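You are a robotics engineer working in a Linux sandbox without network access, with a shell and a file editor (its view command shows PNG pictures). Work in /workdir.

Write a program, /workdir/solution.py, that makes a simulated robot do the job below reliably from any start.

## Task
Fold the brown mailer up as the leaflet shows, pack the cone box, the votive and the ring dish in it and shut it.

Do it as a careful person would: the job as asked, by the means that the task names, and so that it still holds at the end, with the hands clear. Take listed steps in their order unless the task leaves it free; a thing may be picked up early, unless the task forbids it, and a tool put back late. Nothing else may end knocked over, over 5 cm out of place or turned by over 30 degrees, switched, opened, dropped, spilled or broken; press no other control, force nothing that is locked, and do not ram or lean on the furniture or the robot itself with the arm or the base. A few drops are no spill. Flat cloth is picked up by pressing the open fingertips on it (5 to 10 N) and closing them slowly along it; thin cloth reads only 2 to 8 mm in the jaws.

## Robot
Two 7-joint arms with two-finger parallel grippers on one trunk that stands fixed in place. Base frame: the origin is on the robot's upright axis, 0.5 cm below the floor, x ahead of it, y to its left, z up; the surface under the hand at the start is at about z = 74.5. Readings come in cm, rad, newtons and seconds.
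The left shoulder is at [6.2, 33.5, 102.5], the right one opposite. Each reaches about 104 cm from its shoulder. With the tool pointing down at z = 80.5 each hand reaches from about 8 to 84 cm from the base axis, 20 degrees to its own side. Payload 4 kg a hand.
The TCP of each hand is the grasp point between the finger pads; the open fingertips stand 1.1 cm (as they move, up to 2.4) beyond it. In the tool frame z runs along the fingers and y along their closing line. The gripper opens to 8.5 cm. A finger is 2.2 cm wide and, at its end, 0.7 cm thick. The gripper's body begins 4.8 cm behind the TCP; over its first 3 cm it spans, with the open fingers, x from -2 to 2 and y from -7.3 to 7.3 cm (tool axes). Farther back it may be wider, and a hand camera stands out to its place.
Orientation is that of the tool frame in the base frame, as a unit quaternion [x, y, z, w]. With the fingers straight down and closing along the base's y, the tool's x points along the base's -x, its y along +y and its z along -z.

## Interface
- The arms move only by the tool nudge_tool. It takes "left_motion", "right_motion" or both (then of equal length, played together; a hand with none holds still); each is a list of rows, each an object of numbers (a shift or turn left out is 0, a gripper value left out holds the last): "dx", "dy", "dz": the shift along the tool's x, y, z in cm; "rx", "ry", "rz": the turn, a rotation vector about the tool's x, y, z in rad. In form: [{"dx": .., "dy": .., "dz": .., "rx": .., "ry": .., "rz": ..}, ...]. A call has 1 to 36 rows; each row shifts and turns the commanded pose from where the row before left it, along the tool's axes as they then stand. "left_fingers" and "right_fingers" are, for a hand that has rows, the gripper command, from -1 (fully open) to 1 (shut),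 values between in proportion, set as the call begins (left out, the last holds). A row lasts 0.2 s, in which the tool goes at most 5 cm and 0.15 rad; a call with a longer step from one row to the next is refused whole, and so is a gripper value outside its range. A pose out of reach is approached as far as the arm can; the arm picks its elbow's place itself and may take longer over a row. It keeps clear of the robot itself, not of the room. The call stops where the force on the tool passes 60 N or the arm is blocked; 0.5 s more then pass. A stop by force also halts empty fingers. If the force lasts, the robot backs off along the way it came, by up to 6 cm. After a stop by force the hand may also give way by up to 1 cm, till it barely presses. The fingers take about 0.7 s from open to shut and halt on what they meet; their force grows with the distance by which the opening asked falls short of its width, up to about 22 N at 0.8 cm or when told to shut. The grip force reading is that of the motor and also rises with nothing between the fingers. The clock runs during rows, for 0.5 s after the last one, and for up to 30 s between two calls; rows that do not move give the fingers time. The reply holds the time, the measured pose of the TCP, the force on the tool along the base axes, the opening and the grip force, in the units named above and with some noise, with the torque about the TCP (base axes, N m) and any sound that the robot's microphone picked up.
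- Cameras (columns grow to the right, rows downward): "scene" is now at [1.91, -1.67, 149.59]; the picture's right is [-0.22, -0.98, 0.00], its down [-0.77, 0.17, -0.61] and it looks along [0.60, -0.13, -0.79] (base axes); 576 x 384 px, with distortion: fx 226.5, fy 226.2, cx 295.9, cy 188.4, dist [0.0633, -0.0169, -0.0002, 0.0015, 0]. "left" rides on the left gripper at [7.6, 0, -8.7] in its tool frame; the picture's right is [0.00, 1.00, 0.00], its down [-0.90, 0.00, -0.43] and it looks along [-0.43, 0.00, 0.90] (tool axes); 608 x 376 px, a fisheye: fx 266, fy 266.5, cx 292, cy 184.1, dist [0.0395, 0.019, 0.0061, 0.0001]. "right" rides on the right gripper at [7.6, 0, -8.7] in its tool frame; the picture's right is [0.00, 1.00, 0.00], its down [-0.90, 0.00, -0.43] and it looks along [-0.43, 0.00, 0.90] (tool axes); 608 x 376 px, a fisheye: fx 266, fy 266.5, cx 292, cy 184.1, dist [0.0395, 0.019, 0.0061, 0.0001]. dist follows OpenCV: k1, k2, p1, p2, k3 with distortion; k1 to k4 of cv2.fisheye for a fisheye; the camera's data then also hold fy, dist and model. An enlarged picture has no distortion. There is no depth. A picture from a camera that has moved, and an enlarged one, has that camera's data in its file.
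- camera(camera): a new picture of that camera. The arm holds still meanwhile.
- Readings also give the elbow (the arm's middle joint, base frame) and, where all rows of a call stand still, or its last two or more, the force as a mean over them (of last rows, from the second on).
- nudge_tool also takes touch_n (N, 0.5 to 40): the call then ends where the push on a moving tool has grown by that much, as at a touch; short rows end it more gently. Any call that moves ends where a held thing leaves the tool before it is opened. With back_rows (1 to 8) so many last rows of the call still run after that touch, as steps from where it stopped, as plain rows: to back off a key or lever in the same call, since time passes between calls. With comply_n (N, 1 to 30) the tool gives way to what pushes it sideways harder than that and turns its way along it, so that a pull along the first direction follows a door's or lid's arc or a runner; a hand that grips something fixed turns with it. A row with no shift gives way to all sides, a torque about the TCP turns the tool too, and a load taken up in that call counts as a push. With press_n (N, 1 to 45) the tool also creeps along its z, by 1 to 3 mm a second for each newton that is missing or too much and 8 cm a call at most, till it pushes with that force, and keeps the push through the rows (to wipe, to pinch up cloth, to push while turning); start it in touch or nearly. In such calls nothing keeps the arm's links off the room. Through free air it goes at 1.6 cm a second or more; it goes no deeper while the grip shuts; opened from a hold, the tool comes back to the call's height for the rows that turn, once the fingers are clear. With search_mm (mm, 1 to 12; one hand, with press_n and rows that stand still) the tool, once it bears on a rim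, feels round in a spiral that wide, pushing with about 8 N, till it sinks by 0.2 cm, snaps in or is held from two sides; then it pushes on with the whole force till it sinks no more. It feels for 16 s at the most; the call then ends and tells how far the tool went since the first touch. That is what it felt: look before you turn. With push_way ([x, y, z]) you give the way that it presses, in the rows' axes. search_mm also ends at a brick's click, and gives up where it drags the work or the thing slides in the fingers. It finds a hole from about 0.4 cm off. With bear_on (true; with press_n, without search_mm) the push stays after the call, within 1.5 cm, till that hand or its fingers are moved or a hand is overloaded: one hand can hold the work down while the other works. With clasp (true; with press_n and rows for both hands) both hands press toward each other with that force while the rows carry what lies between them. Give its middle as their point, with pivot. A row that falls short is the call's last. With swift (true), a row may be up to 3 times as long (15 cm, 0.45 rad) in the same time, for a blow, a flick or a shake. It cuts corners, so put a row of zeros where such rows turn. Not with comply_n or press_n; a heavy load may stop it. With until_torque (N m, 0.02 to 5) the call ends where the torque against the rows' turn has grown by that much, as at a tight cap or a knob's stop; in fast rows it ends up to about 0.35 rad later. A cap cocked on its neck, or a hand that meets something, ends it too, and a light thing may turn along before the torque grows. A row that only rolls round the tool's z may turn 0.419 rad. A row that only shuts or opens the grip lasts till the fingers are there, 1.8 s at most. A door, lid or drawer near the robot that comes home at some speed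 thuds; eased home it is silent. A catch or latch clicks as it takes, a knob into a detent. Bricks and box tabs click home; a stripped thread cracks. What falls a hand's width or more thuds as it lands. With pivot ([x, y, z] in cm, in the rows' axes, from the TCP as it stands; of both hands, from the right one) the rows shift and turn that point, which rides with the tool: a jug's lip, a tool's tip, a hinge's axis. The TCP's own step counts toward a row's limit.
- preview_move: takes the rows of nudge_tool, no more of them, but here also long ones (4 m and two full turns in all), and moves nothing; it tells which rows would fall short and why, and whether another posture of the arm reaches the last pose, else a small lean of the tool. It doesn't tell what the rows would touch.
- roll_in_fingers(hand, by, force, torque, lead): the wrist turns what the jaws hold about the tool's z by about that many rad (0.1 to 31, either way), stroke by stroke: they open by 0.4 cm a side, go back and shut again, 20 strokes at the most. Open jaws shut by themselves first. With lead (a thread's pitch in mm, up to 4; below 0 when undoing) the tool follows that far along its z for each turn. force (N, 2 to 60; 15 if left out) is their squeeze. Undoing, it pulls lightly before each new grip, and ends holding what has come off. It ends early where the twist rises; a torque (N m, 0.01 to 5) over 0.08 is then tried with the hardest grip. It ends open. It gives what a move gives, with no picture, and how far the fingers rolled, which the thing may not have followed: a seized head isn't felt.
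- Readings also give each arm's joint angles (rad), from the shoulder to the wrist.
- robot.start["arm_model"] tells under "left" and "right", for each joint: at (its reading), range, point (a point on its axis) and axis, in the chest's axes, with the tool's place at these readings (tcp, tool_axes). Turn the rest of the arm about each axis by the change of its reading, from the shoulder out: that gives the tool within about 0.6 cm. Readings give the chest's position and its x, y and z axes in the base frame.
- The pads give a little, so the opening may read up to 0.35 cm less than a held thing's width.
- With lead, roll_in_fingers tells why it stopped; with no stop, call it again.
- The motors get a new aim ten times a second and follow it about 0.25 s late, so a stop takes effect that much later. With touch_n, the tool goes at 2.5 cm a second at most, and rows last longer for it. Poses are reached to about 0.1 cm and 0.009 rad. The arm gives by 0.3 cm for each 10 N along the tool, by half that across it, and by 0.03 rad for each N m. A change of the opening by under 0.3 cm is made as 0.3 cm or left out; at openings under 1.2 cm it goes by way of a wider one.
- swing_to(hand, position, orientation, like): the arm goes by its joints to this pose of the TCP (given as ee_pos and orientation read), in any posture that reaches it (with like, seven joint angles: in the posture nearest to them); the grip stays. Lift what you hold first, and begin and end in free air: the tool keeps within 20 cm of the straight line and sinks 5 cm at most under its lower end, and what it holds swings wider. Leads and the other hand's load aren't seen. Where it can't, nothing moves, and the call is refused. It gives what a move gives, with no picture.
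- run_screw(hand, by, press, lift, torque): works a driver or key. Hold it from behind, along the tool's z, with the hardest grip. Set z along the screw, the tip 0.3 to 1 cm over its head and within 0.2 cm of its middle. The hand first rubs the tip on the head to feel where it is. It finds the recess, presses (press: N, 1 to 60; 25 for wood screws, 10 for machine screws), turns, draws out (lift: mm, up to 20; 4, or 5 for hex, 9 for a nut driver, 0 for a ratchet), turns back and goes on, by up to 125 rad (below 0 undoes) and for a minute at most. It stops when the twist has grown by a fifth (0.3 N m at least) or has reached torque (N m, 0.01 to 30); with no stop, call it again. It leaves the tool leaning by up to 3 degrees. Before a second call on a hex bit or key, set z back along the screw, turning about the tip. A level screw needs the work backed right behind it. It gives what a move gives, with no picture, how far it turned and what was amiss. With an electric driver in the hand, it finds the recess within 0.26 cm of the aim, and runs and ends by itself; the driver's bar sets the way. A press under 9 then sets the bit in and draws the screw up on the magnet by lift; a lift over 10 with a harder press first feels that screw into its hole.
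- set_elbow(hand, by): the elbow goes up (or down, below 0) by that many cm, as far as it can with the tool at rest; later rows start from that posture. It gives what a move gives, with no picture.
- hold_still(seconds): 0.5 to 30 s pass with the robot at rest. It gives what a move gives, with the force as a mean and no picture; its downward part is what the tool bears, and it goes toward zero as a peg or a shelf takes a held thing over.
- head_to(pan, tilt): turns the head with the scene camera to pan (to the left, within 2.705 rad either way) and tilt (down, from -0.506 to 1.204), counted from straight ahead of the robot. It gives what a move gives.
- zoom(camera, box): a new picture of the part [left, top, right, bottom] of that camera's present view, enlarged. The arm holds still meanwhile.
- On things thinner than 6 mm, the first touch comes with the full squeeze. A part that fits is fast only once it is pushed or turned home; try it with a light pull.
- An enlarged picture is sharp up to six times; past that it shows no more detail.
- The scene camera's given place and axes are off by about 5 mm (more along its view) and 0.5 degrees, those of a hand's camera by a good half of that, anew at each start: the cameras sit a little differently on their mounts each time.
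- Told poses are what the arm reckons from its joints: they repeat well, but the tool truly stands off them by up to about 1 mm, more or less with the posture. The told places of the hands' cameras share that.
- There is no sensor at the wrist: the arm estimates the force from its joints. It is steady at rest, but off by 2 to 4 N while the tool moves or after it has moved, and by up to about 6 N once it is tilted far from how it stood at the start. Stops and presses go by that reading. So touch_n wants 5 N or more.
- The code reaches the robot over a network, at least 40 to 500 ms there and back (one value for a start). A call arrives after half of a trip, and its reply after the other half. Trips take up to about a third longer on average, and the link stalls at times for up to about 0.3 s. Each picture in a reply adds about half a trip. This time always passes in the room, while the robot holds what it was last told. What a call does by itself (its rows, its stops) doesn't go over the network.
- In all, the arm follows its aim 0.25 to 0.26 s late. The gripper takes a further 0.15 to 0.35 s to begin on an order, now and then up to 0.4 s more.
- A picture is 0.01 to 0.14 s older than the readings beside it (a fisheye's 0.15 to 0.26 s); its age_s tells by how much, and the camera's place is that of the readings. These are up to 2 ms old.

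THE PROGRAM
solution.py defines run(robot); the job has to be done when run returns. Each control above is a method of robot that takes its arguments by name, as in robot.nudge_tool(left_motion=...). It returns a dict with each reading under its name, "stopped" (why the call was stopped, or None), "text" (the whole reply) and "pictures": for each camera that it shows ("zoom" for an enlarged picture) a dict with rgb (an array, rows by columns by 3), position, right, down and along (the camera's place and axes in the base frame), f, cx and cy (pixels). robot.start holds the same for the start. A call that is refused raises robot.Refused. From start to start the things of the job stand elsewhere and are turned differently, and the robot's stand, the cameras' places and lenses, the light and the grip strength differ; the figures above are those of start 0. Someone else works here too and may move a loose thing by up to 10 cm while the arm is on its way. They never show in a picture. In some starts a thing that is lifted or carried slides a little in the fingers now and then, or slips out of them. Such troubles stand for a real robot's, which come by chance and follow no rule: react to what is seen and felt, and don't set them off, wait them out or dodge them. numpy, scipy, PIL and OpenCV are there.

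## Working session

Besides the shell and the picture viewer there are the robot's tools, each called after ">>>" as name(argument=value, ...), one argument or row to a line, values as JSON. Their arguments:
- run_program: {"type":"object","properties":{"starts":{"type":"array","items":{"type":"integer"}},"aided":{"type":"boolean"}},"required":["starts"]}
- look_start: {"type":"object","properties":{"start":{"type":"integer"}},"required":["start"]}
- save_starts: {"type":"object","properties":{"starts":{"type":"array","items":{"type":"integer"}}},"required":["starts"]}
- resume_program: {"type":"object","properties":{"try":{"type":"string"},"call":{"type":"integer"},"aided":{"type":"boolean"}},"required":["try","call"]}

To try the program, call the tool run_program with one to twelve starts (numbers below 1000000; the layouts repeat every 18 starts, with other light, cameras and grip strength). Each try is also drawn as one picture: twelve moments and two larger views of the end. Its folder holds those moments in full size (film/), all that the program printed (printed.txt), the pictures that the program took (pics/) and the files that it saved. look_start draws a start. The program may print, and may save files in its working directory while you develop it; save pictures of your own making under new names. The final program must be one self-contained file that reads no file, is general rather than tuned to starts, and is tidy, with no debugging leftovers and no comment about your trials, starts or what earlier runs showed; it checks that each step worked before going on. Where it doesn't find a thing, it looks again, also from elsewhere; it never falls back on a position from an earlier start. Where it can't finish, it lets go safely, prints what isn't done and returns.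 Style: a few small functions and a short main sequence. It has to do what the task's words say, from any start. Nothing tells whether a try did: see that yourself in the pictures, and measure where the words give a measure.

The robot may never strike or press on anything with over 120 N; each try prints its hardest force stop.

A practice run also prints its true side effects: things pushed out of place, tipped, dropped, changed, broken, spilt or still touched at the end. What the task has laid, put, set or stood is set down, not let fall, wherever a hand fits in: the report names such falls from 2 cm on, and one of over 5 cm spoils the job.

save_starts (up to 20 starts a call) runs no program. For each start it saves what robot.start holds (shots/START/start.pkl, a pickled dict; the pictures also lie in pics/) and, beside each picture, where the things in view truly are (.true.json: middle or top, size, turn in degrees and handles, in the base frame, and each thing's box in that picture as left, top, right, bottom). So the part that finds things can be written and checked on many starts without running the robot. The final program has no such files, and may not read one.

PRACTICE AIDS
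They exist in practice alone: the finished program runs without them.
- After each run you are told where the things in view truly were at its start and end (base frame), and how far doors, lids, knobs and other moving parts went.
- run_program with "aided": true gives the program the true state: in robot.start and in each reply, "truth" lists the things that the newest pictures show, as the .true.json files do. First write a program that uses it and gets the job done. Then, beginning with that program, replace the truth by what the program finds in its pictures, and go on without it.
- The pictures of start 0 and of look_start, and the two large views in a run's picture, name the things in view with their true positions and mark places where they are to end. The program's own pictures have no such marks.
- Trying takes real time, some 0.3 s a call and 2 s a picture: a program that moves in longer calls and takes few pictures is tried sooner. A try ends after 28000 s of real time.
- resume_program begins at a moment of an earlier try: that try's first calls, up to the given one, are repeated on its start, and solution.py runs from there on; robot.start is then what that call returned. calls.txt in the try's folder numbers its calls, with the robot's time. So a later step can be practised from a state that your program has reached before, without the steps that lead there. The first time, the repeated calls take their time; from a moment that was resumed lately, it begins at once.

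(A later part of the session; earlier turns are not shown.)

```bash
cd /workdir && cat dev/core.py dev/see.py
```

```text
import re
from collections import namedtuple
from contextlib import suppress
from itertools import product

import cv2
import numpy as np
from scipy import ndimage
from scipy.spatial.distance import cdist
from scipy.spatial.transform import Rotation

X, Y, Z = np.eye(3)
SIDE = {"left": 1, "right": -1}
OTHER = {"left": "right", "right": "left"}


class Trouble(Exception):
    """A step could not be done."""


# ---------------------------------------------------------------- poses

def vec(*parts):
    return np.array(parts, float)


def turn(axis, degrees):
    """Rotation matrix about an axis of any length."""
    return Rotation.from_rotvec(np.radians(degrees) * np.asarray(axis) / max(np.linalg.norm(axis), 1e-9)).as_matrix()


def heading(way):
    return np.degrees(np.arctan2(way[1], way[0]))


def tool(spin, u=0.0, v=0.0):
    """Fingers down, spun about the vertical, with the wrist leaning toward u and v (degrees)."""
    return turn(np.cross(Z, [u, v, 0]), np.hypot(u, v)) @ turn(Z, spin) @ np.diag([-1.0, 1, -1])


def tip_offset(axes, gap, facing=None):
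    """From the TCP to the middle of the fingertips, or to their working edge that faces a given way."""
    x, y, _ = (0, 0, 0) if facing is None else np.asarray(facing) @ axes
    edge = (1.1 * np.sign(x), 0) if abs(x) > abs(y) else (0, -gap / 2 * np.sign(y))
    return axes @ vec(*edge, np.sqrt(5.75 ** 2 - (gap / 2 - 0.57) ** 2) - 3.31)


def tips_at(point, axes, gap=0.0, facing=None):
    return np.asarray(point, float) - tip_offset(axes, gap, facing), axes


def shifted(pose, way):
    return pose[0] + way, pose[1]


def carried(frame, pose):
    """A pose that is given within a frame, as seen from outside it."""
    return frame[0] + frame[1] @ pose[0], frame[1] @ pose[1]


def in_steps(path, step):
    """Cuts a path into steps that fit a row."""
    way = [path[0]]
    for (p, R), (q, S) in zip(path, path[1:]):
        r = Rotation.from_matrix(R.T @ S).as_rotvec()
        count = 1 + int(max(np.linalg.norm(q - p) / step, np.linalg.norm(r) / 0.14))
        way += [(p + k * (q - p), R @ Rotation.from_rotvec(k * r).as_matrix()) for k in np.arange(1, count + 1) / count]
    return way


def rows(poses):
    """Rows for nudge_tool that lead from each pose to the next."""
    steps = [np.r_[R.T @ (q - p), Rotation.from_matrix(R.T @ S).as_rotvec()] for (p, R), (q, S) in zip(poses, poses[1:])]
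    return [dict(zip(("dx", "dy", "dz", "rx", "ry", "rz"), step.tolist())) for step in steps]


# ---------------------------------------------------------------- arms

class Arm:
    """Kinematics of one arm in the base frame, for many postures at once."""

    HAND = np.array([(0, 0, -22, 4), (0, 0, -13, 4.2), (5, 2.5, -15, 2.8), (5, -2.5, -15, 2.8), (8, 0, -10, 2.2),
                     (-4, 0, -10, 2.3), (0, 4.8, -6, 2.3), (0, -4.8, -6, 2.3), (0, 0, 0, 2.4)])
    RADII = np.r_[[5.5] * 4, [5] * 4, HAND[:, 3]]
    CORNERS = np.r_[1, 2, 3, 4, 3, 2, 2, 2, 0 * HAND[:, 3]]  # how far the joints' housings may stand out of the balls

    def __init__(self, model, chest):
        self.model, self.chest = {key: np.array(value) for key, value in model.items()}, chest

    def shape(self, joints):
        """Points and axes of the joints, and the tool's position and axes."""
        R, t, points, axes = np.tile(np.eye(3), (len(joints), 1, 1)), self.chest, [], []
        for point, axis, angle in zip(self.model["point"], self.model["axis"], (joints - self.model["at"]).T):
            points.append(R @ point + t)
            axes.append(R @ axis)
            R = R @ Rotation.from_rotvec(np.outer(angle, axis)).as_matrix()
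            t = points[-1] - R @ point
        return np.stack(points, 1), np.stack(axes, 1), R @ self.model["tcp"] + t, R @ self.model["tool_axes"].T

    def solve(self, pose, joints, rounds):
        """Moves postures to a pose by the least joint motion, as the robot does; also gives what they miss it by."""
        for _ in range(rounds):
            points, axes, tcp, R = self.shape(joints)
            miss = np.hstack([(pose[0] - tcp) / 30, Rotation.from_matrix(pose[1] @ R.swapaxes(1, 2)).as_rotvec()])
            J = np.concatenate([np.cross(axes, tcp[:, None] - points) / 30, axes], 2)
            step = (J @ np.linalg.solve(J.swapaxes(1, 2) @ J + 1e-4 * np.eye(6), miss[..., None]))[..., 0]
            joints = joints + step / np.maximum(1, np.abs(step).max(1, keepdims=True) / 0.4)
        return joints, np.linalg.norm(miss, axis=1)

    def balls(self, joints):
        """Middles of balls that cover the arm and the hand."""
        points, _, tcp, R = self.shape(joints)
        limbs = [points[:, a] + k * (points[:, a + 2] - points[:, a]) for a in (1, 3) for k in (0.25, 0.5, 0.75, 1)]
        return np.concatenate([np.stack(limbs, 1), tcp[:, None] + self.HAND[:, :3] @ R.swapaxes(1, 2)], 1)

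    def play(self, joints):
        """How far the joints are from their ends."""
        return np.minimum(joints - self.model["range"][:, 0], self.model["range"][:, 1] - joints).min(1)


class Rig:
    """The robot, driven in the mailer's frame: u toward the lid, v to the left, z up from the table."""

    def __init__(self, robot):
        self.robot, self.state = robot, robot.start
        self.arms = {hand: Arm(robot.start["arm_model"][hand], vec(*robot.start["chest position"])) for hand in SIDE}
        self.origin, self.axes = vec(50, 0, 74.5), np.eye(3)
        self.aim = {hand: self.reading(hand) for hand in SIDE}
        self.holder, self.clicks = None, 0
        self.wall = Y, -100.0
        self.travel = 11.0

    def reading(self, hand):
        return vec(*self.state[hand + "_ee_pos"]), Rotation.from_quat(self.state[hand + "_orientation"]).as_matrix()

    def joints(self, hand):
        return np.array([self.state[hand + "_joint angles"]])

    def to_base(self, pose):
        return carried((self.origin, self.axes), pose)

    def to_frame(self, pose):
        return self.axes.T @ (pose[0] - self.origin), self.axes.T @ pose[1]

    def pose(self, hand):
        return self.to_frame(self.reading(hand))

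    def gap(self, hand):
        return self.state[hand + "_gripper_width"]

    def holds(self, hand, newtons=3.5):
        return self.gap(hand) > 0.12 and self.state[hand + "_grasp_force"] > newtons

    def tip(self, hand, facing=None):
        position, axes = self.pose(hand)
        return position + tip_offset(axes, self.gap(hand), facing)

    def force(self, hand):
        return self.axes.T @ self.state[hand + "_contact_force"]

    def ride(self, hand):
        """From now on the frame goes along with this hand, which holds the mailer."""
        self.holder = hand and (hand, self.tip(hand), self.pose(hand)[1][:, 1])

    def place(self, pose):
        """Sets the frame to the mailer's pose as seen."""
        self.origin, self.axes = pose
        self.ride(self.holder and self.holder[0])

    def take(self, reply):
        self.state = reply
        self.clicks += reply["text"].count("click")
        if self.holder:
            hand, tip, across = self.holder
            self.axes = self.axes @ turn(Z, np.degrees(np.arcsin(np.cross(across, self.pose(hand)[1][:, 1])[2])))
            self.origin[:2] += (self.axes @ (self.tip(hand) - tip))[:2]

    def go(self, hand, path, step, **options):
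        """Runs a hand through poses and gives why it stopped early; card that flicks past the fingers or jolts the holder doesn't count."""
        path = [self.to_base(pose) for pose in path]
        for _ in range(20):
            way = in_steps([self.aim[hand], *path], step)
            self.take(self.robot.nudge_tool(**{hand + "_motion": rows(way[:37])}, **options))
            why = "out of reach" if "out of reach" in self.state["text"] else self.state["stopped"]
            hitch = re.search(rf"row (\d+).*(left the tool|{OTHER[hand]} hand.: the force)", self.state["text"])
            self.aim[hand] = self.reading(hand) if why else way[:37][-1]
            path = way[int(hitch[1]) if hitch else 37:]
            if hitch and self.holder and "force" in hitch[2]:
                self.bear(self.holder[0], 35)
            if not hitch and (why or not path):
                break
        return why

    def move(self, hand, *path, step=4.5, **options):
        why = self.go(hand, path, step, **options)
        if why:
            raise Trouble(f"the {hand} hand was stopped: {why}")

    def touch(self, hand, way, newtons=5.0, step=0.12):
        """Feels along `way`; tells whether the hand met something."""
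        return "force" in (self.go(hand, [shifted(self.to_frame(self.aim[hand]), way)], step, touch_n=newtons) or "")

    def shift(self, hand, way, **options):
        self.move(hand, shifted(self.to_frame(self.aim[hand]), way), **options)

    def rise(self, hand):
        """Draws the hand straight up until its fingertips are at the travelling height."""
        if self.tip(hand)[2] < self.travel - 0.5:
            self.move(hand, self.above(self.pose(hand)))

    def grip(self, hand, gap):
        self.take(self.robot.nudge_tool(**{hand + "_motion": [{"dz": 0.0}], hand + "_fingers": max(-1.0, float(1 - gap / 4.25))}))

    def squeeze(self, hand, first, last, enough):
        """Closes in small steps from one opening toward another; tells whether it was enough."""
        for gap in np.arange(first, last, -0.32):
            self.grip(hand, gap)
            if enough():
                return True
        return False

    def pinch(self, hand):
        self.grip(hand, 0)
        if not self.holds(hand):
            raise Trouble(f"the {hand} hand missed the card")

    def press(self, hand, newtons):
        """Pushes down in small steps until the hand feels this force."""
        for _ in range(16):
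            if np.linalg.norm(self.force(hand)) < newtons:
                self.go(hand, [shifted(self.to_frame(self.aim[hand]), -0.3 * Z)], 0.2)

    def bear(self, hand, newtons):
        """Presses down and keeps doing so; the frame then goes along with this hand."""
        down = self.aim[hand][1].T @ -Z
        self.take(self.robot.nudge_tool(**{hand + "_motion": [{"dz": 0.0}] * 4}, press_n=newtons, bear_on=True, push_way=down.tolist()))
        self.aim[hand] = self.reading(hand)[0] - 0.04 * newtons * Z, self.aim[hand][1]
        self.ride(hand)

    def wait(self, seconds):
        self.take(self.robot.hold_still(seconds=seconds))

    def room(self, hand, joints):
        """How far postures keep from the wall, the robot's trunk and shoulder, the other arm and the joints' ends (cm)."""
        arm, other = self.arms[hand], OTHER[hand]
        balls, others = arm.balls(joints), self.arms[other].balls(self.joints(other))[0]
        (x, y, z), shoulder = balls.transpose(2, 0, 1), arm.model["point"][0]
        gaps = [balls @ self.wall[0] - self.wall[1] - Arm.CORNERS, np.hypot(x + 2, y) - 8, np.maximum(x - 14, z - 90),
                np.where(Arm.RADII < 5, np.hypot(x - shoulder[0], y - shoulder[1]) - 9, np.inf),
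                (cdist(balls.reshape(-1, 3), others) - Arm.RADII).min(1).reshape(x.shape) - 1]
        return np.minimum((np.min(gaps, 0) - Arm.RADII).min(1), 25 * arm.play(joints))

    def follow(self, hand, path, joints):
        """The room and the wrist's bend at each step, as rows lead postures down to a path, along it and up again."""
        rooms, bends = [], []
        for pose in in_steps([self.above(path[0]), *path, self.above(path[-1])], 4.0):
            joints, miss = self.arms[hand].solve(self.to_base(pose), joints, 2)
            rooms.append(np.minimum(self.room(hand, joints), np.where(miss < 0.05, np.inf, -2 * np.tanh(5 * miss))))
            bends.append(np.abs(joints[:, 5]))
        return rooms, bends

    def route(self, hand, path, stoop=0.0):
        """The postures by which to swing to a path so that the arm has most room there and along it, and that room."""
        arm, now, here, there = self.arms[hand], self.joints(hand), self.reading(hand)[0], self.to_base(self.above(path[0]))
        aim = -SIDE[hand] * np.radians(heading(there[0] - arm.model["point"][1]))
        seeds = vec(aim, 0.6, 0, 1.5, 0, 0.8, 0) + np.random.default_rng(0).uniform(-1, 1, (150, 7)) * (1.2, 0.6, 1.5, 0.5, 2, 1, 3)
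        joints = (arm.solve(there, np.vstack([now, seeds]), 25)[0] + np.pi) % (2 * np.pi) - np.pi
        change, route, (rooms, bends) = joints - now, [], self.follow(hand, path, joints)
        for k in np.arange(1, 13) / 12:
            position = here + k * (there[0] - here)
            between, miss = arm.solve((position, arm.shape(now + k * change)[3]), now + k * change, 3)
            sound = (miss < 0.02) & (arm.balls(between)[..., 2].min(1) > position[2] - 1) & (np.abs(joints[:, 1]) >= stoop)
            rooms.append(np.where(sound, self.room(hand, between) + max(0, 3 - self.room(hand, now)[0]), -20))
            route.append(between)
        cost = np.abs(joints[:, 2] + 0.2) + 0.3 * np.abs(change[:, :6]).max(1) + (joints[:, 5] < 0)
        cramp = np.interp(rooms, [-20, -0.2, 0, 2, 7], [99, 20, 7, 2, 0])
        best = np.argmin(cost + cramp.max(0) + cramp.mean(0) + np.interp(np.min(bends, 0), [0, 0.3], [8, 0]))
        stride = 12 // min(4, 1 + int(np.abs(change[best, :6]).max() / 0.5))
        return np.array(route)[stride - 1::stride, best], np.min(rooms, 0)[best]

    def roomy(self, hand, paths, ample=1.0):
        """The first of several paths that leaves the arm ample room, else the best of them."""
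        rooms = []
        while len(rooms) < len(paths) and max(rooms, default=0) < ample:
            rooms.append(self.route(hand, paths[len(rooms)])[1])
        return paths[np.argmax(rooms)]

    def above(self, pose):
        return shifted(pose, max(0.0, self.travel - pose[0][2] - tip_offset(pose[1], 0)[2]) * Z)

    def swing(self, hand, route):
        """Goes through postures by the joints, or by rows where the robot finds no such way."""
        for joints, position, axes in zip(route, *self.arms[hand].shape(route)[2:]):
            try:
                self.take(self.robot.swing_to(hand=hand, position=position.tolist(), like=joints.tolist(),
                                              orientation=Rotation.from_matrix(axes).as_quat().tolist()))
            except self.robot.Refused:
                self.move(hand, self.to_frame((position, axes)))
            self.aim[hand] = self.reading(hand)
            if "left the tool" not in (self.state["stopped"] or "left the tool"):
                raise Trouble(f"the {hand} arm was stopped: {self.state['stopped']}")

    def unwind(self, hand):
        """Brings an arm whose shoulder is bent over backward into the usual posture."""
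        now = self.joints(hand)[0]
        if now[1] < 0:
            self.swing(hand, np.linspace(now, [0.1, 0.1, 0, 1.7, 0, 1.35, now[6]], 4)[1:])

    def reach(self, hand, gap, *path):
        """Brings the hand over the work to the first pose of a path, in a posture that suits the rest of it."""
        self.rise(hand)
        if abs(self.gap(hand) - gap) > 0.15:
            self.grip(hand, gap)
        for stoop in (0, 0.08):  # with the upper arm bolt upright, a swing may end in another posture than asked
            route, room = self.route(hand, path, stoop)
            log('   room %.1f' % room, len(route), route[-1], 'STOOP' if stoop else '')
            if room < -3:
                raise Trouble(f"the {hand} arm has no room for its next move")
            self.swing(hand, route)
            if np.min(self.follow(hand, path, self.joints(hand))[0]) > min(0, room - 1):
                break
        self.move(hand, self.above(path[0]), path[0])


# ---------------------------------------------------------------- seeing

CAMERAS = "left", "right", "scene"
CARD, TEAL, PURPLE, YELLOW = (0.35, -0.15), (-0.35, 0.12), (0.29, 0.36), (0.38, -0.54)


def mirrored(*half):
    return np.array([(u, -v) for u, v in half] + list(half[::-1]))


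def regular(corners, radius):
    angles = np.arange(corners) * 2 * np.pi / corners
    return radius * np.c_[np.cos(angles), np.sin(angles)]


Shape = namedtuple("Shape", "name outline height tint symmetry")
BLANK = Shape("flat mailer", mirrored(
    (-12.3, 1), (-12.3, 9.2), (-12, 12.4), (-10.6, 14.85), (-6.4, 14.85), (-6.4, 15.7), (-5.97, 15.7), (-5.68, 22.2),
    (5.68, 22.2), (5.97, 15.7), (6.4, 15.7), (6.4, 14.85), (10.6, 14.85), (12, 12.4), (12.35, 8.5), (13.2, 10.3),
    (14.8, 11.9), (17.6, 13.6), (21.75, 13.6), (23.65, 8.5), (24.3, 7.95), (28.6, 7.95), (29.8, 6.8)), 0.3, CARD, 360)
RIGHT_SIDE = Shape("right side", BLANK.outline[4:12], 0.3, CARD, 360)
BOX = Shape("mailer", mirrored((-6.35, 9.73), (6.35, 9.73)), 6.4, CARD, 180)
CONE_BOX = Shape("cone box", mirrored((-2, 3.5), (2, 3.5)), 2.0, TEAL, 180)
VOTIVE = Shape("votive", regular(24, 2.7), 2.2, PURPLE, 30)
RING_DISH = Shape("ring dish", regular(6, 3.1), 1.8, YELLOW, 60)


def tints(picture):
    """Per pixel: the logarithms of red and of blue over green, which shadows leave alone."""
    logs = np.log(cv2.GaussianBlur(np.float32(picture["rgb"]), (0, 0), 0.9) + 4)
    return logs[..., [0, 2]] - logs[..., [1]]


def table_tint(picture):
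    """How a camera renders the table, which is the greenest large area in view."""
    pixels = tints(picture).reshape(-1, 2)
    tint = np.median(pixels[pixels @ (2, 1) <= np.percentile(pixels @ (2, 1), 7)], 0)
    for _ in range(3):
        tint = np.median(pixels[np.linalg.norm(pixels - tint, axis=1) < 0.1], 0)
    return tint


class View:
    """A picture as tints less the table's, and its camera with a corrected mount."""

    def __init__(self, camera, picture, mount, table):
        self.camera, self.picture, self.mount, self.tints = camera, picture, mount, tints(picture) - table

    def place(self):
        axes = np.array([self.picture[key] for key in ("right", "down", "along")]).T
        return self.picture["position"] + axes @ self.mount[:3], axes @ Rotation.from_rotvec(self.mount[3:]).as_matrix()

    def pixels(self, points):
        lens, (position, axes) = self.picture, self.place()
        seen = (points - position) @ axes
        flat = seen[..., :2] / np.maximum(seen[..., 2:], 1e-3)
        radius, k = np.linalg.norm(flat, axis=-1, keepdims=True) + 1e-9, np.r_[lens.get("dist", ()), np.zeros(4)]
        if lens.get("model") == "fisheye":
            flat = flat * np.arctan(radius) / radius * np.polyval([*k[3::-1], 1], np.arctan(radius) ** 2)
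        else:
            flat = flat * np.polyval([*k[1::-1], 1], np.minimum(radius, 1.6) ** 2)
        return flat * (lens["f"], lens.get("fy", lens["f"])) + (lens["cx"], lens["cy"])

    def shows(self, points, tint):
        """Per point: near 1 where the picture has this tint, near -1 where it shows the table, else 0."""
        where = np.moveaxis(self.pixels(points), -1, 0)[::-1]
        red, blue = (ndimage.map_coordinates(self.tints[..., i], where, order=1, cval=9) for i in (0, 1))
        size = np.hypot(*tint)
        along, off = (red * tint[0] + blue * tint[1]) / size, (red * tint[1] - blue * tint[0]) / size
        return np.clip(4 * along / size - 2, -1, 1) * ((np.abs(off) < 0.11) & (along > -0.14) & (along < 2.5 * size))


def placed(outline, pose):
    return pose[0] + np.c_[outline, np.zeros(len(outline))] @ pose[1].T


def grid(cell, z):
    """Points all over the area that the arms reach."""
    x, y = np.mgrid[5:115:cell, -80:80:cell]
    return np.dstack([x, y, 0 * x + z])


def search(views, shape, middle, radius=100.0):
    """The rough pose of a thing on the table round a point, and how well it matches there."""
    cell, lettering = (1.0, 1) if shape is BLANK else (0.45, 5)
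    points = grid(cell, middle[2])
    top = sum(ndimage.grey_closing(view.shows(points + 0.7 * shape.height * Z, shape.tint), lettering) for view in views)
    half, found = int(np.linalg.norm(shape.outline, axis=1).max() / cell) + 6, []
    for yaw in range(-shape.symmetry // 2, shape.symmetry // 2, 3):
        corners = placed(shape.outline / cell, (half, turn(Z, yaw)))[:, 1::-1]
        inside = cv2.fillPoly(np.zeros((2 * half + 1,) * 2, np.float32), [np.int32(corners.round())], 1)
        around = cv2.dilate(inside, np.ones((11, 11))) - cv2.dilate(inside, np.ones((3, 3)))
        within, without = (cv2.filter2D(np.float32(top.clip(-1, 1)), -1, mask / mask.sum()) for mask in (inside, around))
        match = within * (1 - without) / 2 * (np.linalg.norm(points - middle, axis=2) < radius)
        found.append((match.max(), match.argmax(), yaw))
    score, index, yaw = max(found)
    return (points.reshape(-1, 3)[index], turn(Z, yaw)), score


def edges(view, shape, pose, span):
    """Points of a thing's outline that the view shows against the table, the way that they are off, and how far."""
    corners = placed(shape.outline, pose)
    sides = [(a, b - a, int(np.linalg.norm(b - a) / 0.4)) for a, b in zip(corners, np.roll(corners, -1, 0))]
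    points = np.array([a + (i + 0.5) / count * side for a, side, count in sides for i in range(count)])
    along = np.array([side / np.linalg.norm(side) for _, side, count in sides for _ in range(count)])
    out, eye = np.cross(along, Z), view.place()[0]
    points[np.sum((points - eye) * out, 1) > 0, 2] += shape.height
    steps = np.arange(-span - 0.5, span + 0.5, 0.04)
    profiles = view.shows(points[:, None] + steps[:, None] * out[:, None], shape.tint)
    contrast = ndimage.correlate1d(profiles, np.sign(np.arange(12, -13, -1)) / 24, mode="constant")
    normals = np.cross(points - eye, along)
    normals /= np.linalg.norm(normals, axis=1, keepdims=True)
    clear = contrast.max(1) > 0.6
    return points[clear], normals[clear], (steps[contrast.argmax(1)] * np.sum(normals * out, 1))[clear]


class Eyes:
    """The three cameras."""

    def __init__(self, robot):
        self.robot, self.mounts = robot, np.zeros((3, 6))
        self.tables = {camera: table_tint(robot.start["pictures"][camera]) for camera in CAMERAS}
        self.first = [self.view(camera, robot.start["pictures"][camera]) for camera in CAMERAS]

    def view(self, camera, picture):
        return View(camera, picture, self.mounts[CAMERAS.index(camera)], self.tables[camera])

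    def look(self, *cameras):
        return [self.view(camera, self.robot.camera(camera=camera)["pictures"][camera]) for camera in cameras or CAMERAS]

    def fit(self, views, shape, pose, mounts=False):
        """Refines a pose by the outline, on request also the cameras' mounts; counts the points that agree."""
        doubt = np.r_[10, 10, 1, mounts * np.kron([1, 1, 2], [0.25] * 3 + [0.004] * 3)]
        for span in (2, 1.2, 0.6, 0.6):
            lines, offs = [], []
            for view in views:
                (points, normals, off), (eye, axes) = edges(view, shape, pose, span), view.place()
                by_mount = np.kron(np.array(CAMERAS) == view.camera, np.c_[normals @ axes, np.cross(points - eye, normals) @ axes])
                lines += [np.c_[normals[:, :2], np.cross(points - pose[0], normals)[:, 2], -by_mount] * doubt]
                offs += [off]
            lines, offs, step = np.vstack(lines), np.concatenate(offs), np.zeros(len(doubt))
            for scale in np.geomspace(span, 0.12, 6):
                weighted = lines.T / (1 + ((offs - lines @ step) / scale) ** 2)
                step = np.linalg.solve(weighted @ lines + 0.3 * np.eye(len(doubt)), weighted @ offs)
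            change = step * doubt
            pose = pose[0] + vec(*change[:2], 0), turn(Z, np.degrees(change[2])) @ pose[1]
            self.mounts += change[3:].reshape(3, 6)
        return pose, np.sum(np.abs(offs - lines @ step) < 0.15)

    def best_fit(self, views, shape, guesses):
        return max((self.fit(views, shape, guess) for guess in guesses), key=lambda fit: fit[1])[0]


def bare(views, points):
    """Per point: whether any view shows the bare table there."""
    return np.min([view.shows(points, CARD) for view in views], 0) < -0.9


def find_wall(views, table):
    """The room's wall as normal and offset: it runs along the table's right edge."""
    points = grid(0.5, table)
    green, found = points[ndimage.binary_opening(bare(views, points), iterations=6)], []
    for yaw in range(-45, 46):
        distance = green @ turn(Z, yaw)[:, 1]
        found.append((np.sum(np.exp((distance.min() - distance) / 1.5)), yaw, distance.min()))
    _, yaw, offset = max(found)
    return turn(Z, yaw)[:, 1], offset - 1
```

```bash
cd /workdir && cat dev/fold.py
```

```text
# ---------------------------------------------------------------- folding

CREASE_TIME = 5.0
LEANS = 0, -8, 8, -16, -24, -32
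HINGE_Z, WALL_U, WALL_V, EAR_V, HEIGHT, EAR = 0.15, 6.15, 9.58, 9.25, 6.11, 5.55
LID_HINGE, FLAP_HINGE = vec(6.2, 0, 6.26), vec(6.45, 0, 18.15)


def outward(hand, **lean):
    """Fingers closing along u, the camera on the hand's own side."""
    return tool(180 + 90 * SIDE[hand], **lean)


def park(rig, hand, ahead=0, wide=0):
    """Takes a hand aside, from where its camera sees the mailer and that side of the table, or tilted to look farther out."""
    side = SIDE[hand]
    places = [[tips_at((ahead + u, v * side, rig.travel + 2), tool(180 - 90 * side, u, (v - 10 - wide) * side))]
              for v in (22, 17) for u in (0, -8, 8, -16)]
    rig.reach(hand, 0, *rig.roomy(hand, places, 3))


def hold_down(rig, hand):
    """Pins the flat blank to the table with the shut fingers."""
    v, lean = (1.5, 25) if hand == "left" else (2.6, -38)
    pins = [[tips_at((3.5, v, 1.8), turn(Z, a * SIDE[hand]) @ outward(hand, v=lean))] for a in (0, -15, 15, 30)]
    rig.reach(hand, 0, *rig.roomy(hand, pins))
    if not rig.touch(hand, -2 * Z):
        raise Trouble("the blank was not felt")
    rig.bear(hand, 42)


def hold_wall(rig, hand, u, v, axes, top=(0, 0, 0), spot=None):
    """Holds the mailer by an upright panel, whose top may stand off its foot, and presses it on the table."""
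    way = [tips_at(point, axes, 0.3) for point in (vec(u, v, 5) + top, (u, v, 2.8), (u, v, 1.3))]
    drawn = carried(rig.to_frame(spot), way[2]) if spot else way[2]
    rig.reach(hand, 3.5, *rig.roomy(hand, [[*way, drawn], [*way, (way[2][0], drawn[1])]]))
    rig.move(hand, way[1])
    rig.grip(hand, 1.3)
    rig.move(hand, way[2])
    rig.touch(hand, -1.5 * Z)
    rig.pinch(hand)
    rig.bear(hand, 30)


def let_go(rig, hand, gap=0.0, away=None):
    if rig.holder and rig.holder[0] == hand:
        rig.ride(None)
    rig.move(hand, rig.pose(hand))
    rig.grip(hand, gap)
    if away:
        rig.move(hand, away, step=0.7)
    rig.rise(hand)


def on_flap(hinge, out, degrees, radius):
    """A point on the back of a flap that is raised by this angle."""
    a = np.radians(degrees)
    return hinge + radius * (np.cos(a) * out + np.sin(a) * Z) + HINGE_Z * (np.sin(a) * out - np.cos(a) * Z)


def pry(rig, hand, hinge, out, length, newtons, then):
    """Lifts a flat flap by its edge with the side of the shut fingers, so that it stays partly up."""
    def finger(degrees, off, up=0.0):
        return tips_at(on_flap(hinge, out, degrees, length) + off * out + up * Z, then[0][1], 0, -out)

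    rig.reach(hand, 0, finger(0, -2.2, 1), finger(0, 0.8), finger(52, -1), *then[::4])
    rig.move(hand, finger(0, 0.8, 0.7), step=0.6)
    idle = rig.force(hand)
    rig.touch(hand, -1.3 * Z)
    table, bite = np.clip(rig.tip(hand)[2], -0.2, 0.2), 0.15
    rig.move(hand, finger(0, 0.7, table + 0.06), finger(0, -bite, table + 0.06), step=0.15)
    length = (rig.tip(hand, -out) - hinge) @ out
    rig.move(hand, finger(0, 0.15, table + 0.06), finger(0, 0.1, table - 0.12), finger(0, -bite, table - 0.08), step=0.1)
    for _ in range(8):
        missing = newtons - (rig.force(hand) - idle) @ out
        log('  edge %.2f z %.2f bite %.2f missing %.1f' % ((rig.tip(hand, -out) - hinge) @ out - length, rig.tip(hand)[2] - table, bite, missing))
        if missing < 1.5:
            break
        bite = min(bite + 0.5, bite + missing / 20, newtons / 8)
        rig.move(hand, finger(0, -bite, table - 0.05), step=0.1)
    more = max(0.35, 0.55 * bite)
    rig.move(hand, *[finger(a, -bite - more * min(1, a / 10), table) for a in 52 * np.linspace(0.1, 1, 20) ** 2])
    rig.wait(1.5)
    rig.move(hand, finger(42, 1.3), finger(20, 1.2))


def behind(hinge, out, length, axes, degrees):
    """The shut fingers pushing on the back of a flap that is raised by this angle."""
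    if degrees < 90:
        point = on_flap(hinge, out, degrees, length - 0.25) - np.interp(degrees, [50, 90], [1.5, 1.0]) * Z
    else:
        point = on_flap(hinge, out, degrees, length - 1.2)
    return tips_at(point, axes, 0, -out)


def crease(rig, hand, way, out):
    """Follows a flap round, holds it there till the crease has set, and lets it back."""
    rig.move(hand, shifted(way[0], 1.4 * out), *way)
    rig.wait(CREASE_TIME)
    back = way[:len(way) // 3:-2]
    rig.move(hand, *back, shifted(back[-1], 1.5 * out))
    rig.rise(hand)


def fold_front_wall(rig, hand):
    side = SIDE[hand]
    way = [behind(vec(-WALL_U, 6.5 * side, HINGE_Z), -X, HEIGHT, tool(180, v=10 * side), a) for a in range(20, 143, 4)]
    pry(rig, hand, vec(-WALL_U, 2 * side, HINGE_Z), -X, HEIGHT, 18, way)
    crease(rig, hand, way, -X)


def fold_front_ear(rig, hand):
    """Sweeps an ear of the standing front wall round into the box, creases it and sets the wall up again."""
    side = SIDE[hand]

    def finger(degrees):
        a = np.radians(degrees)
        axes = tool(90 + 90 * side, -15 * np.cos(a), 15 * side * max(0, np.sin(a)))
        return tips_at((-6.5 + 4.7 * np.sin(a), side * (EAR_V + 4.7 * np.cos(a)), 2), axes)

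    way = [finger(a) for a in range(-60, 136, 5)]
    rig.reach(hand, 0, *way[::3])
    rig.move(hand, *way)
    rig.wait(CREASE_TIME)
    rig.move(hand, *way[:20:-2])
    rig.reach(hand, 0, tips_at((-9.5, 6 * side, 5), tool(180), 0, X))
    rig.shift(hand, 3.2 * X)
    rig.shift(hand, -2.5 * X, step=0.15)
    rig.rise(hand)


def fold_back_ear(rig, hand):
    out = SIDE[hand] * Y
    hinge = vec(8.8, 0, HINGE_Z) + EAR_V * out
    way = rig.roomy(hand, [[behind(hinge, out, EAR, outward(hand, u=lean), a) for a in range(20, 157, 4)] for lean in LEANS])
    pry(rig, hand, hinge, out, EAR, 6, way)
    crease(rig, hand, way, out)


def crease_side(rig, hand):
    """Pries a side's inner wall off the table and creases the outer wall, which then stands half up."""
    out = SIDE[hand] * Y
    arc = (7.5, 11, 14.5, 17.6, 19.3, 20.8, 22), (10.1, 9.7, 8.3, 6, 3, 0.9, 0.6)
    way = [tips_at(v * out + (-1, 0, np.interp(v, *arc)), tool(270), 0, -out) for v in np.linspace(22, 7.5, 30)]
    pry(rig, hand, vec(-1, 0, HINGE_Z) + (WALL_V + 6.3) * out, out, 6.27, 10, way)
    crease(rig, hand, way, out)


def raise_back_wall(rig, hand):
    """Takes the back wall by the corner of its ear, turns it up until the ear meets the floor, and eases it back a little."""
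    def grasp(degrees, lean):
        axes = tool(0, u=lean + 15 - degrees / 4.5)
        return tips_at(hinge + turn(Y, -degrees) @ vec(3.8, 0, 5.0) + 0.6 * axes[:, 2], axes)

    hinge, ease = vec(WALL_U, SIDE[hand] * EAR_V, HINGE_Z), turn(Y, 4.5)
    way = rig.roomy(hand, [[grasp(a, lean) for a in range(0, 89, 2)] for lean in LEANS])
    rig.reach(hand, 3, *way[::11])
    rig.pinch(hand)
    rig.move(hand, *way)
    rig.travel = 27
    for _ in range(16):
        rest = vec(0.8, hinge[1], 1.6) - rig.tip(hand)
        if rest[2] < -0.7 and rig.force(hand)[2] < 38:
            rig.shift(hand, 0.4 * rest / np.linalg.norm(rest), step=0.2)
    rig.move(hand, carried((hinge - ease @ hinge, ease), rig.pose(hand)))
    if rig.tip(hand)[2] > 4.2 or not rig.holds(hand):
        raise Trouble("the back wall did not come up")


def roll_side(rig, hand):
    """Stands a side up, sharpens its inner crease by a squeeze, and rolls the inner wall over the ears."""
    def finger(v, z, gap, lean=15):
        return tips_at((np.interp(lean, [15, 36], [-1.5, 2.5]), SIDE[hand] * v, z), tool(180, u=-lean), gap, SIDE[hand] * Y)

    def sweep(gap, first, *last):
        return [finger(v, z, gap) for v, z in (first, (17, 8.3), (11, 8.0), (8, 7.8), (6.2, 7.4), (5.7, 6.5), *last)]

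    bend, sharpen, roll = sweep(0, (21, 5.5), (5.7, 5), (5.7, 13)), sweep(6.4, (17, 13), (4, 4), (4, 2.4)), sweep(5.8, (17, 13), (5.7, 5.5))
    closing = (5.4, 5.2, 4.8, 15), (5.4, 3.6, 4.1, 15), (6.4, 2.6, 3.2, 20), (7.4, 2.2, 2.2, 36), (8.2, 1.8, 1.4, 36)
    home, away = finger(8.55, 1.5, 1.4, 36), finger(7.7, 8, 3)
    rig.reach(hand, 0, *bend, *sharpen, *roll, finger(*closing[1]), home, away)
    rig.move(hand, *bend, step=0.7)
    rig.grip(hand, 6.4)
    rig.move(hand, *sharpen, step=0.7)
    slack = rig.gap(hand)
    rig.squeeze(hand, 6.1, 5, lambda: rig.gap(hand) < slack - 0.15)
    rig.grip(hand, 8.2)
    rig.shift(hand, 10.5 * Z)
    rig.grip(hand, 5.8)
    rig.move(hand, *roll, step=0.7)
    for v, z, gap, lean in closing:
        rig.move(hand, finger(v, z, gap, lean), step=0.7)
        rig.grip(hand, gap)
        if rig.gap(hand) > gap + 1.2 or rig.force(hand)[2] > 14:
            break
    else:
        rig.move(hand, home, step=0.3)
        press_tabs(rig, hand)
    let_go(rig, hand, rig.gap(hand) + 2, away)


def press_tabs(rig, hand):
    """Presses the double wall down with the palm while the fingers by turns squeeze it and ease off, till both tabs click."""
    for gap in [0.65, 1.35] * 5 + [0.65]:
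        rig.grip(hand, gap)
        if rig.gap(hand) < 1.5:
            rig.press(hand, 43)
            rig.press(hand, 0 if rig.clicks > 1 else 49)
        rig.wait(2)
        if rig.clicks > 1:
            break


def fold_flap(rig, hand):
    """Turns the tuck flap over by its side edge, then presses it on, leaving it the spring that will hold the lid shut."""
    def grasp(degrees, v=5.9):
        R = turn(Y, -degrees)
        return tips_at(FLAP_HINGE + R @ vec(0, v, 3.8), R @ tool(270, v=87))

    away = grasp(65, 12), tips_at((4, 12, 27), outward(hand, v=25))
    rig.reach(hand, 4, tips_at((6, 14, 27), outward(hand, v=30)), grasp(0, 12), grasp(0), grasp(55), grasp(110), *away)
    rig.move(hand, grasp(0, 12), grasp(0))
    rig.pinch(hand)
    rig.move(hand, *[grasp(a) for a in range(5, 111, 5)])
    rig.wait(CREASE_TIME)
    rig.pinch(hand)
    rig.move(hand, *[grasp(a) for a in range(105, 64, -10)])
    rig.grip(hand, 3)
    rig.move(hand, *away)
    way = [tips_at(FLAP_HINGE + (-ahead, 3, up), outward(hand, v=25)) for ahead, up in ((4.6, 3), (4.6, -2), (3.5, -3.3))]
    rig.reach(hand, 0, *way)
    rig.move(hand, *way, step=0.7)
    rig.wait(CREASE_TIME)
    rig.move(hand, *way[::-1], step=0.7)
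    rig.travel = 21.5


def fold_wing(rig, hand):
    """Sweeps a wing of the standing lid round until it lies against the lid."""
    side = SIDE[hand]

    def finger(degrees):
        u, v = np.interp(degrees, [60, 110, 175], [9, -5, -30]), np.interp(degrees, [60, 140], [14, 26])
        point = vec(6.3, 8.5 * side, 8.6) + turn(Z, side * degrees) @ vec(1.25, 2.6 * side, 0)
        return tips_at(point, tool(180 + side * min(degrees, 115), u, side * v))

    way = [finger(a) for a in range(-30, 176, 5)]
    rig.reach(hand, 0, tips_at((10, 11 * side, 19), tool(180 - 30 * side, -5, 14 * side)), *way[::5], way[19])
    rig.move(hand, *way)
    rig.wait(CREASE_TIME)
    rig.move(hand, *way[:18:-2])
    park(rig, hand)


def tip_lid(rig, hand):
    """Tips the lid forward by its ridge, so that it stays leaning."""
    way = [tips_at(LID_HINGE + turn(Y, -a) @ vec(0.1, 0, 11.2), outward(hand, v=8 * SIDE[hand]), 1.6) for a in range(0, 61, 2)]
    rig.reach(hand, 1.6, shifted(way[0], 2 * Z), way[-1])
    rig.move(hand, *way, step=0.5)
    rig.wait(CREASE_TIME)
    rig.grip(hand, 8.5)


def shut_lid(rig, hand):
    """Presses the leaning lid home with one finger while the other steers the flap in; ends looking across the lid."""
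    def straddle(degrees, gap, lean=0):
        return tips_at(LID_HINGE + turn(Y, -degrees) @ vec(HINGE_Z, 0, 5.5), outward(hand, u=lean, v=8 * SIDE[hand]), gap, -X)

    onto = tips_at((0.5, 0, 18.5), outward(hand), 8), straddle(24, 8, 20), straddle(35, 8, 20), straddle(47, 8, 9)
    stages = (49, 6.8, 7), (53, 5.8, -5), (62, 5.8, -14), (71, 5.8, -14), (74, 6.6, -11), (77, 7.4, -6), (81, 8.5, 0)
    away = shifted(straddle(81, 8.5), 6 * Z), tips_at((-3.5, 13 * SIDE[hand], 13), outward(hand, v=25 * SIDE[hand]), 8.5)
    rig.reach(hand, 8, *onto, straddle(*stages[3]), straddle(90, 8.5), *away)
    rig.move(hand, *onto, step=0.5)
    for degrees, gap, lean in stages:
        rig.move(hand, straddle(degrees, gap, lean), step=0.3)
        rig.grip(hand, gap)
    rig.press(hand, 24)
    rig.wait(2 * CREASE_TIME)
    rig.move(hand, straddle(81, 8.5), step=0.15)
    rig.move(hand, *away)
```

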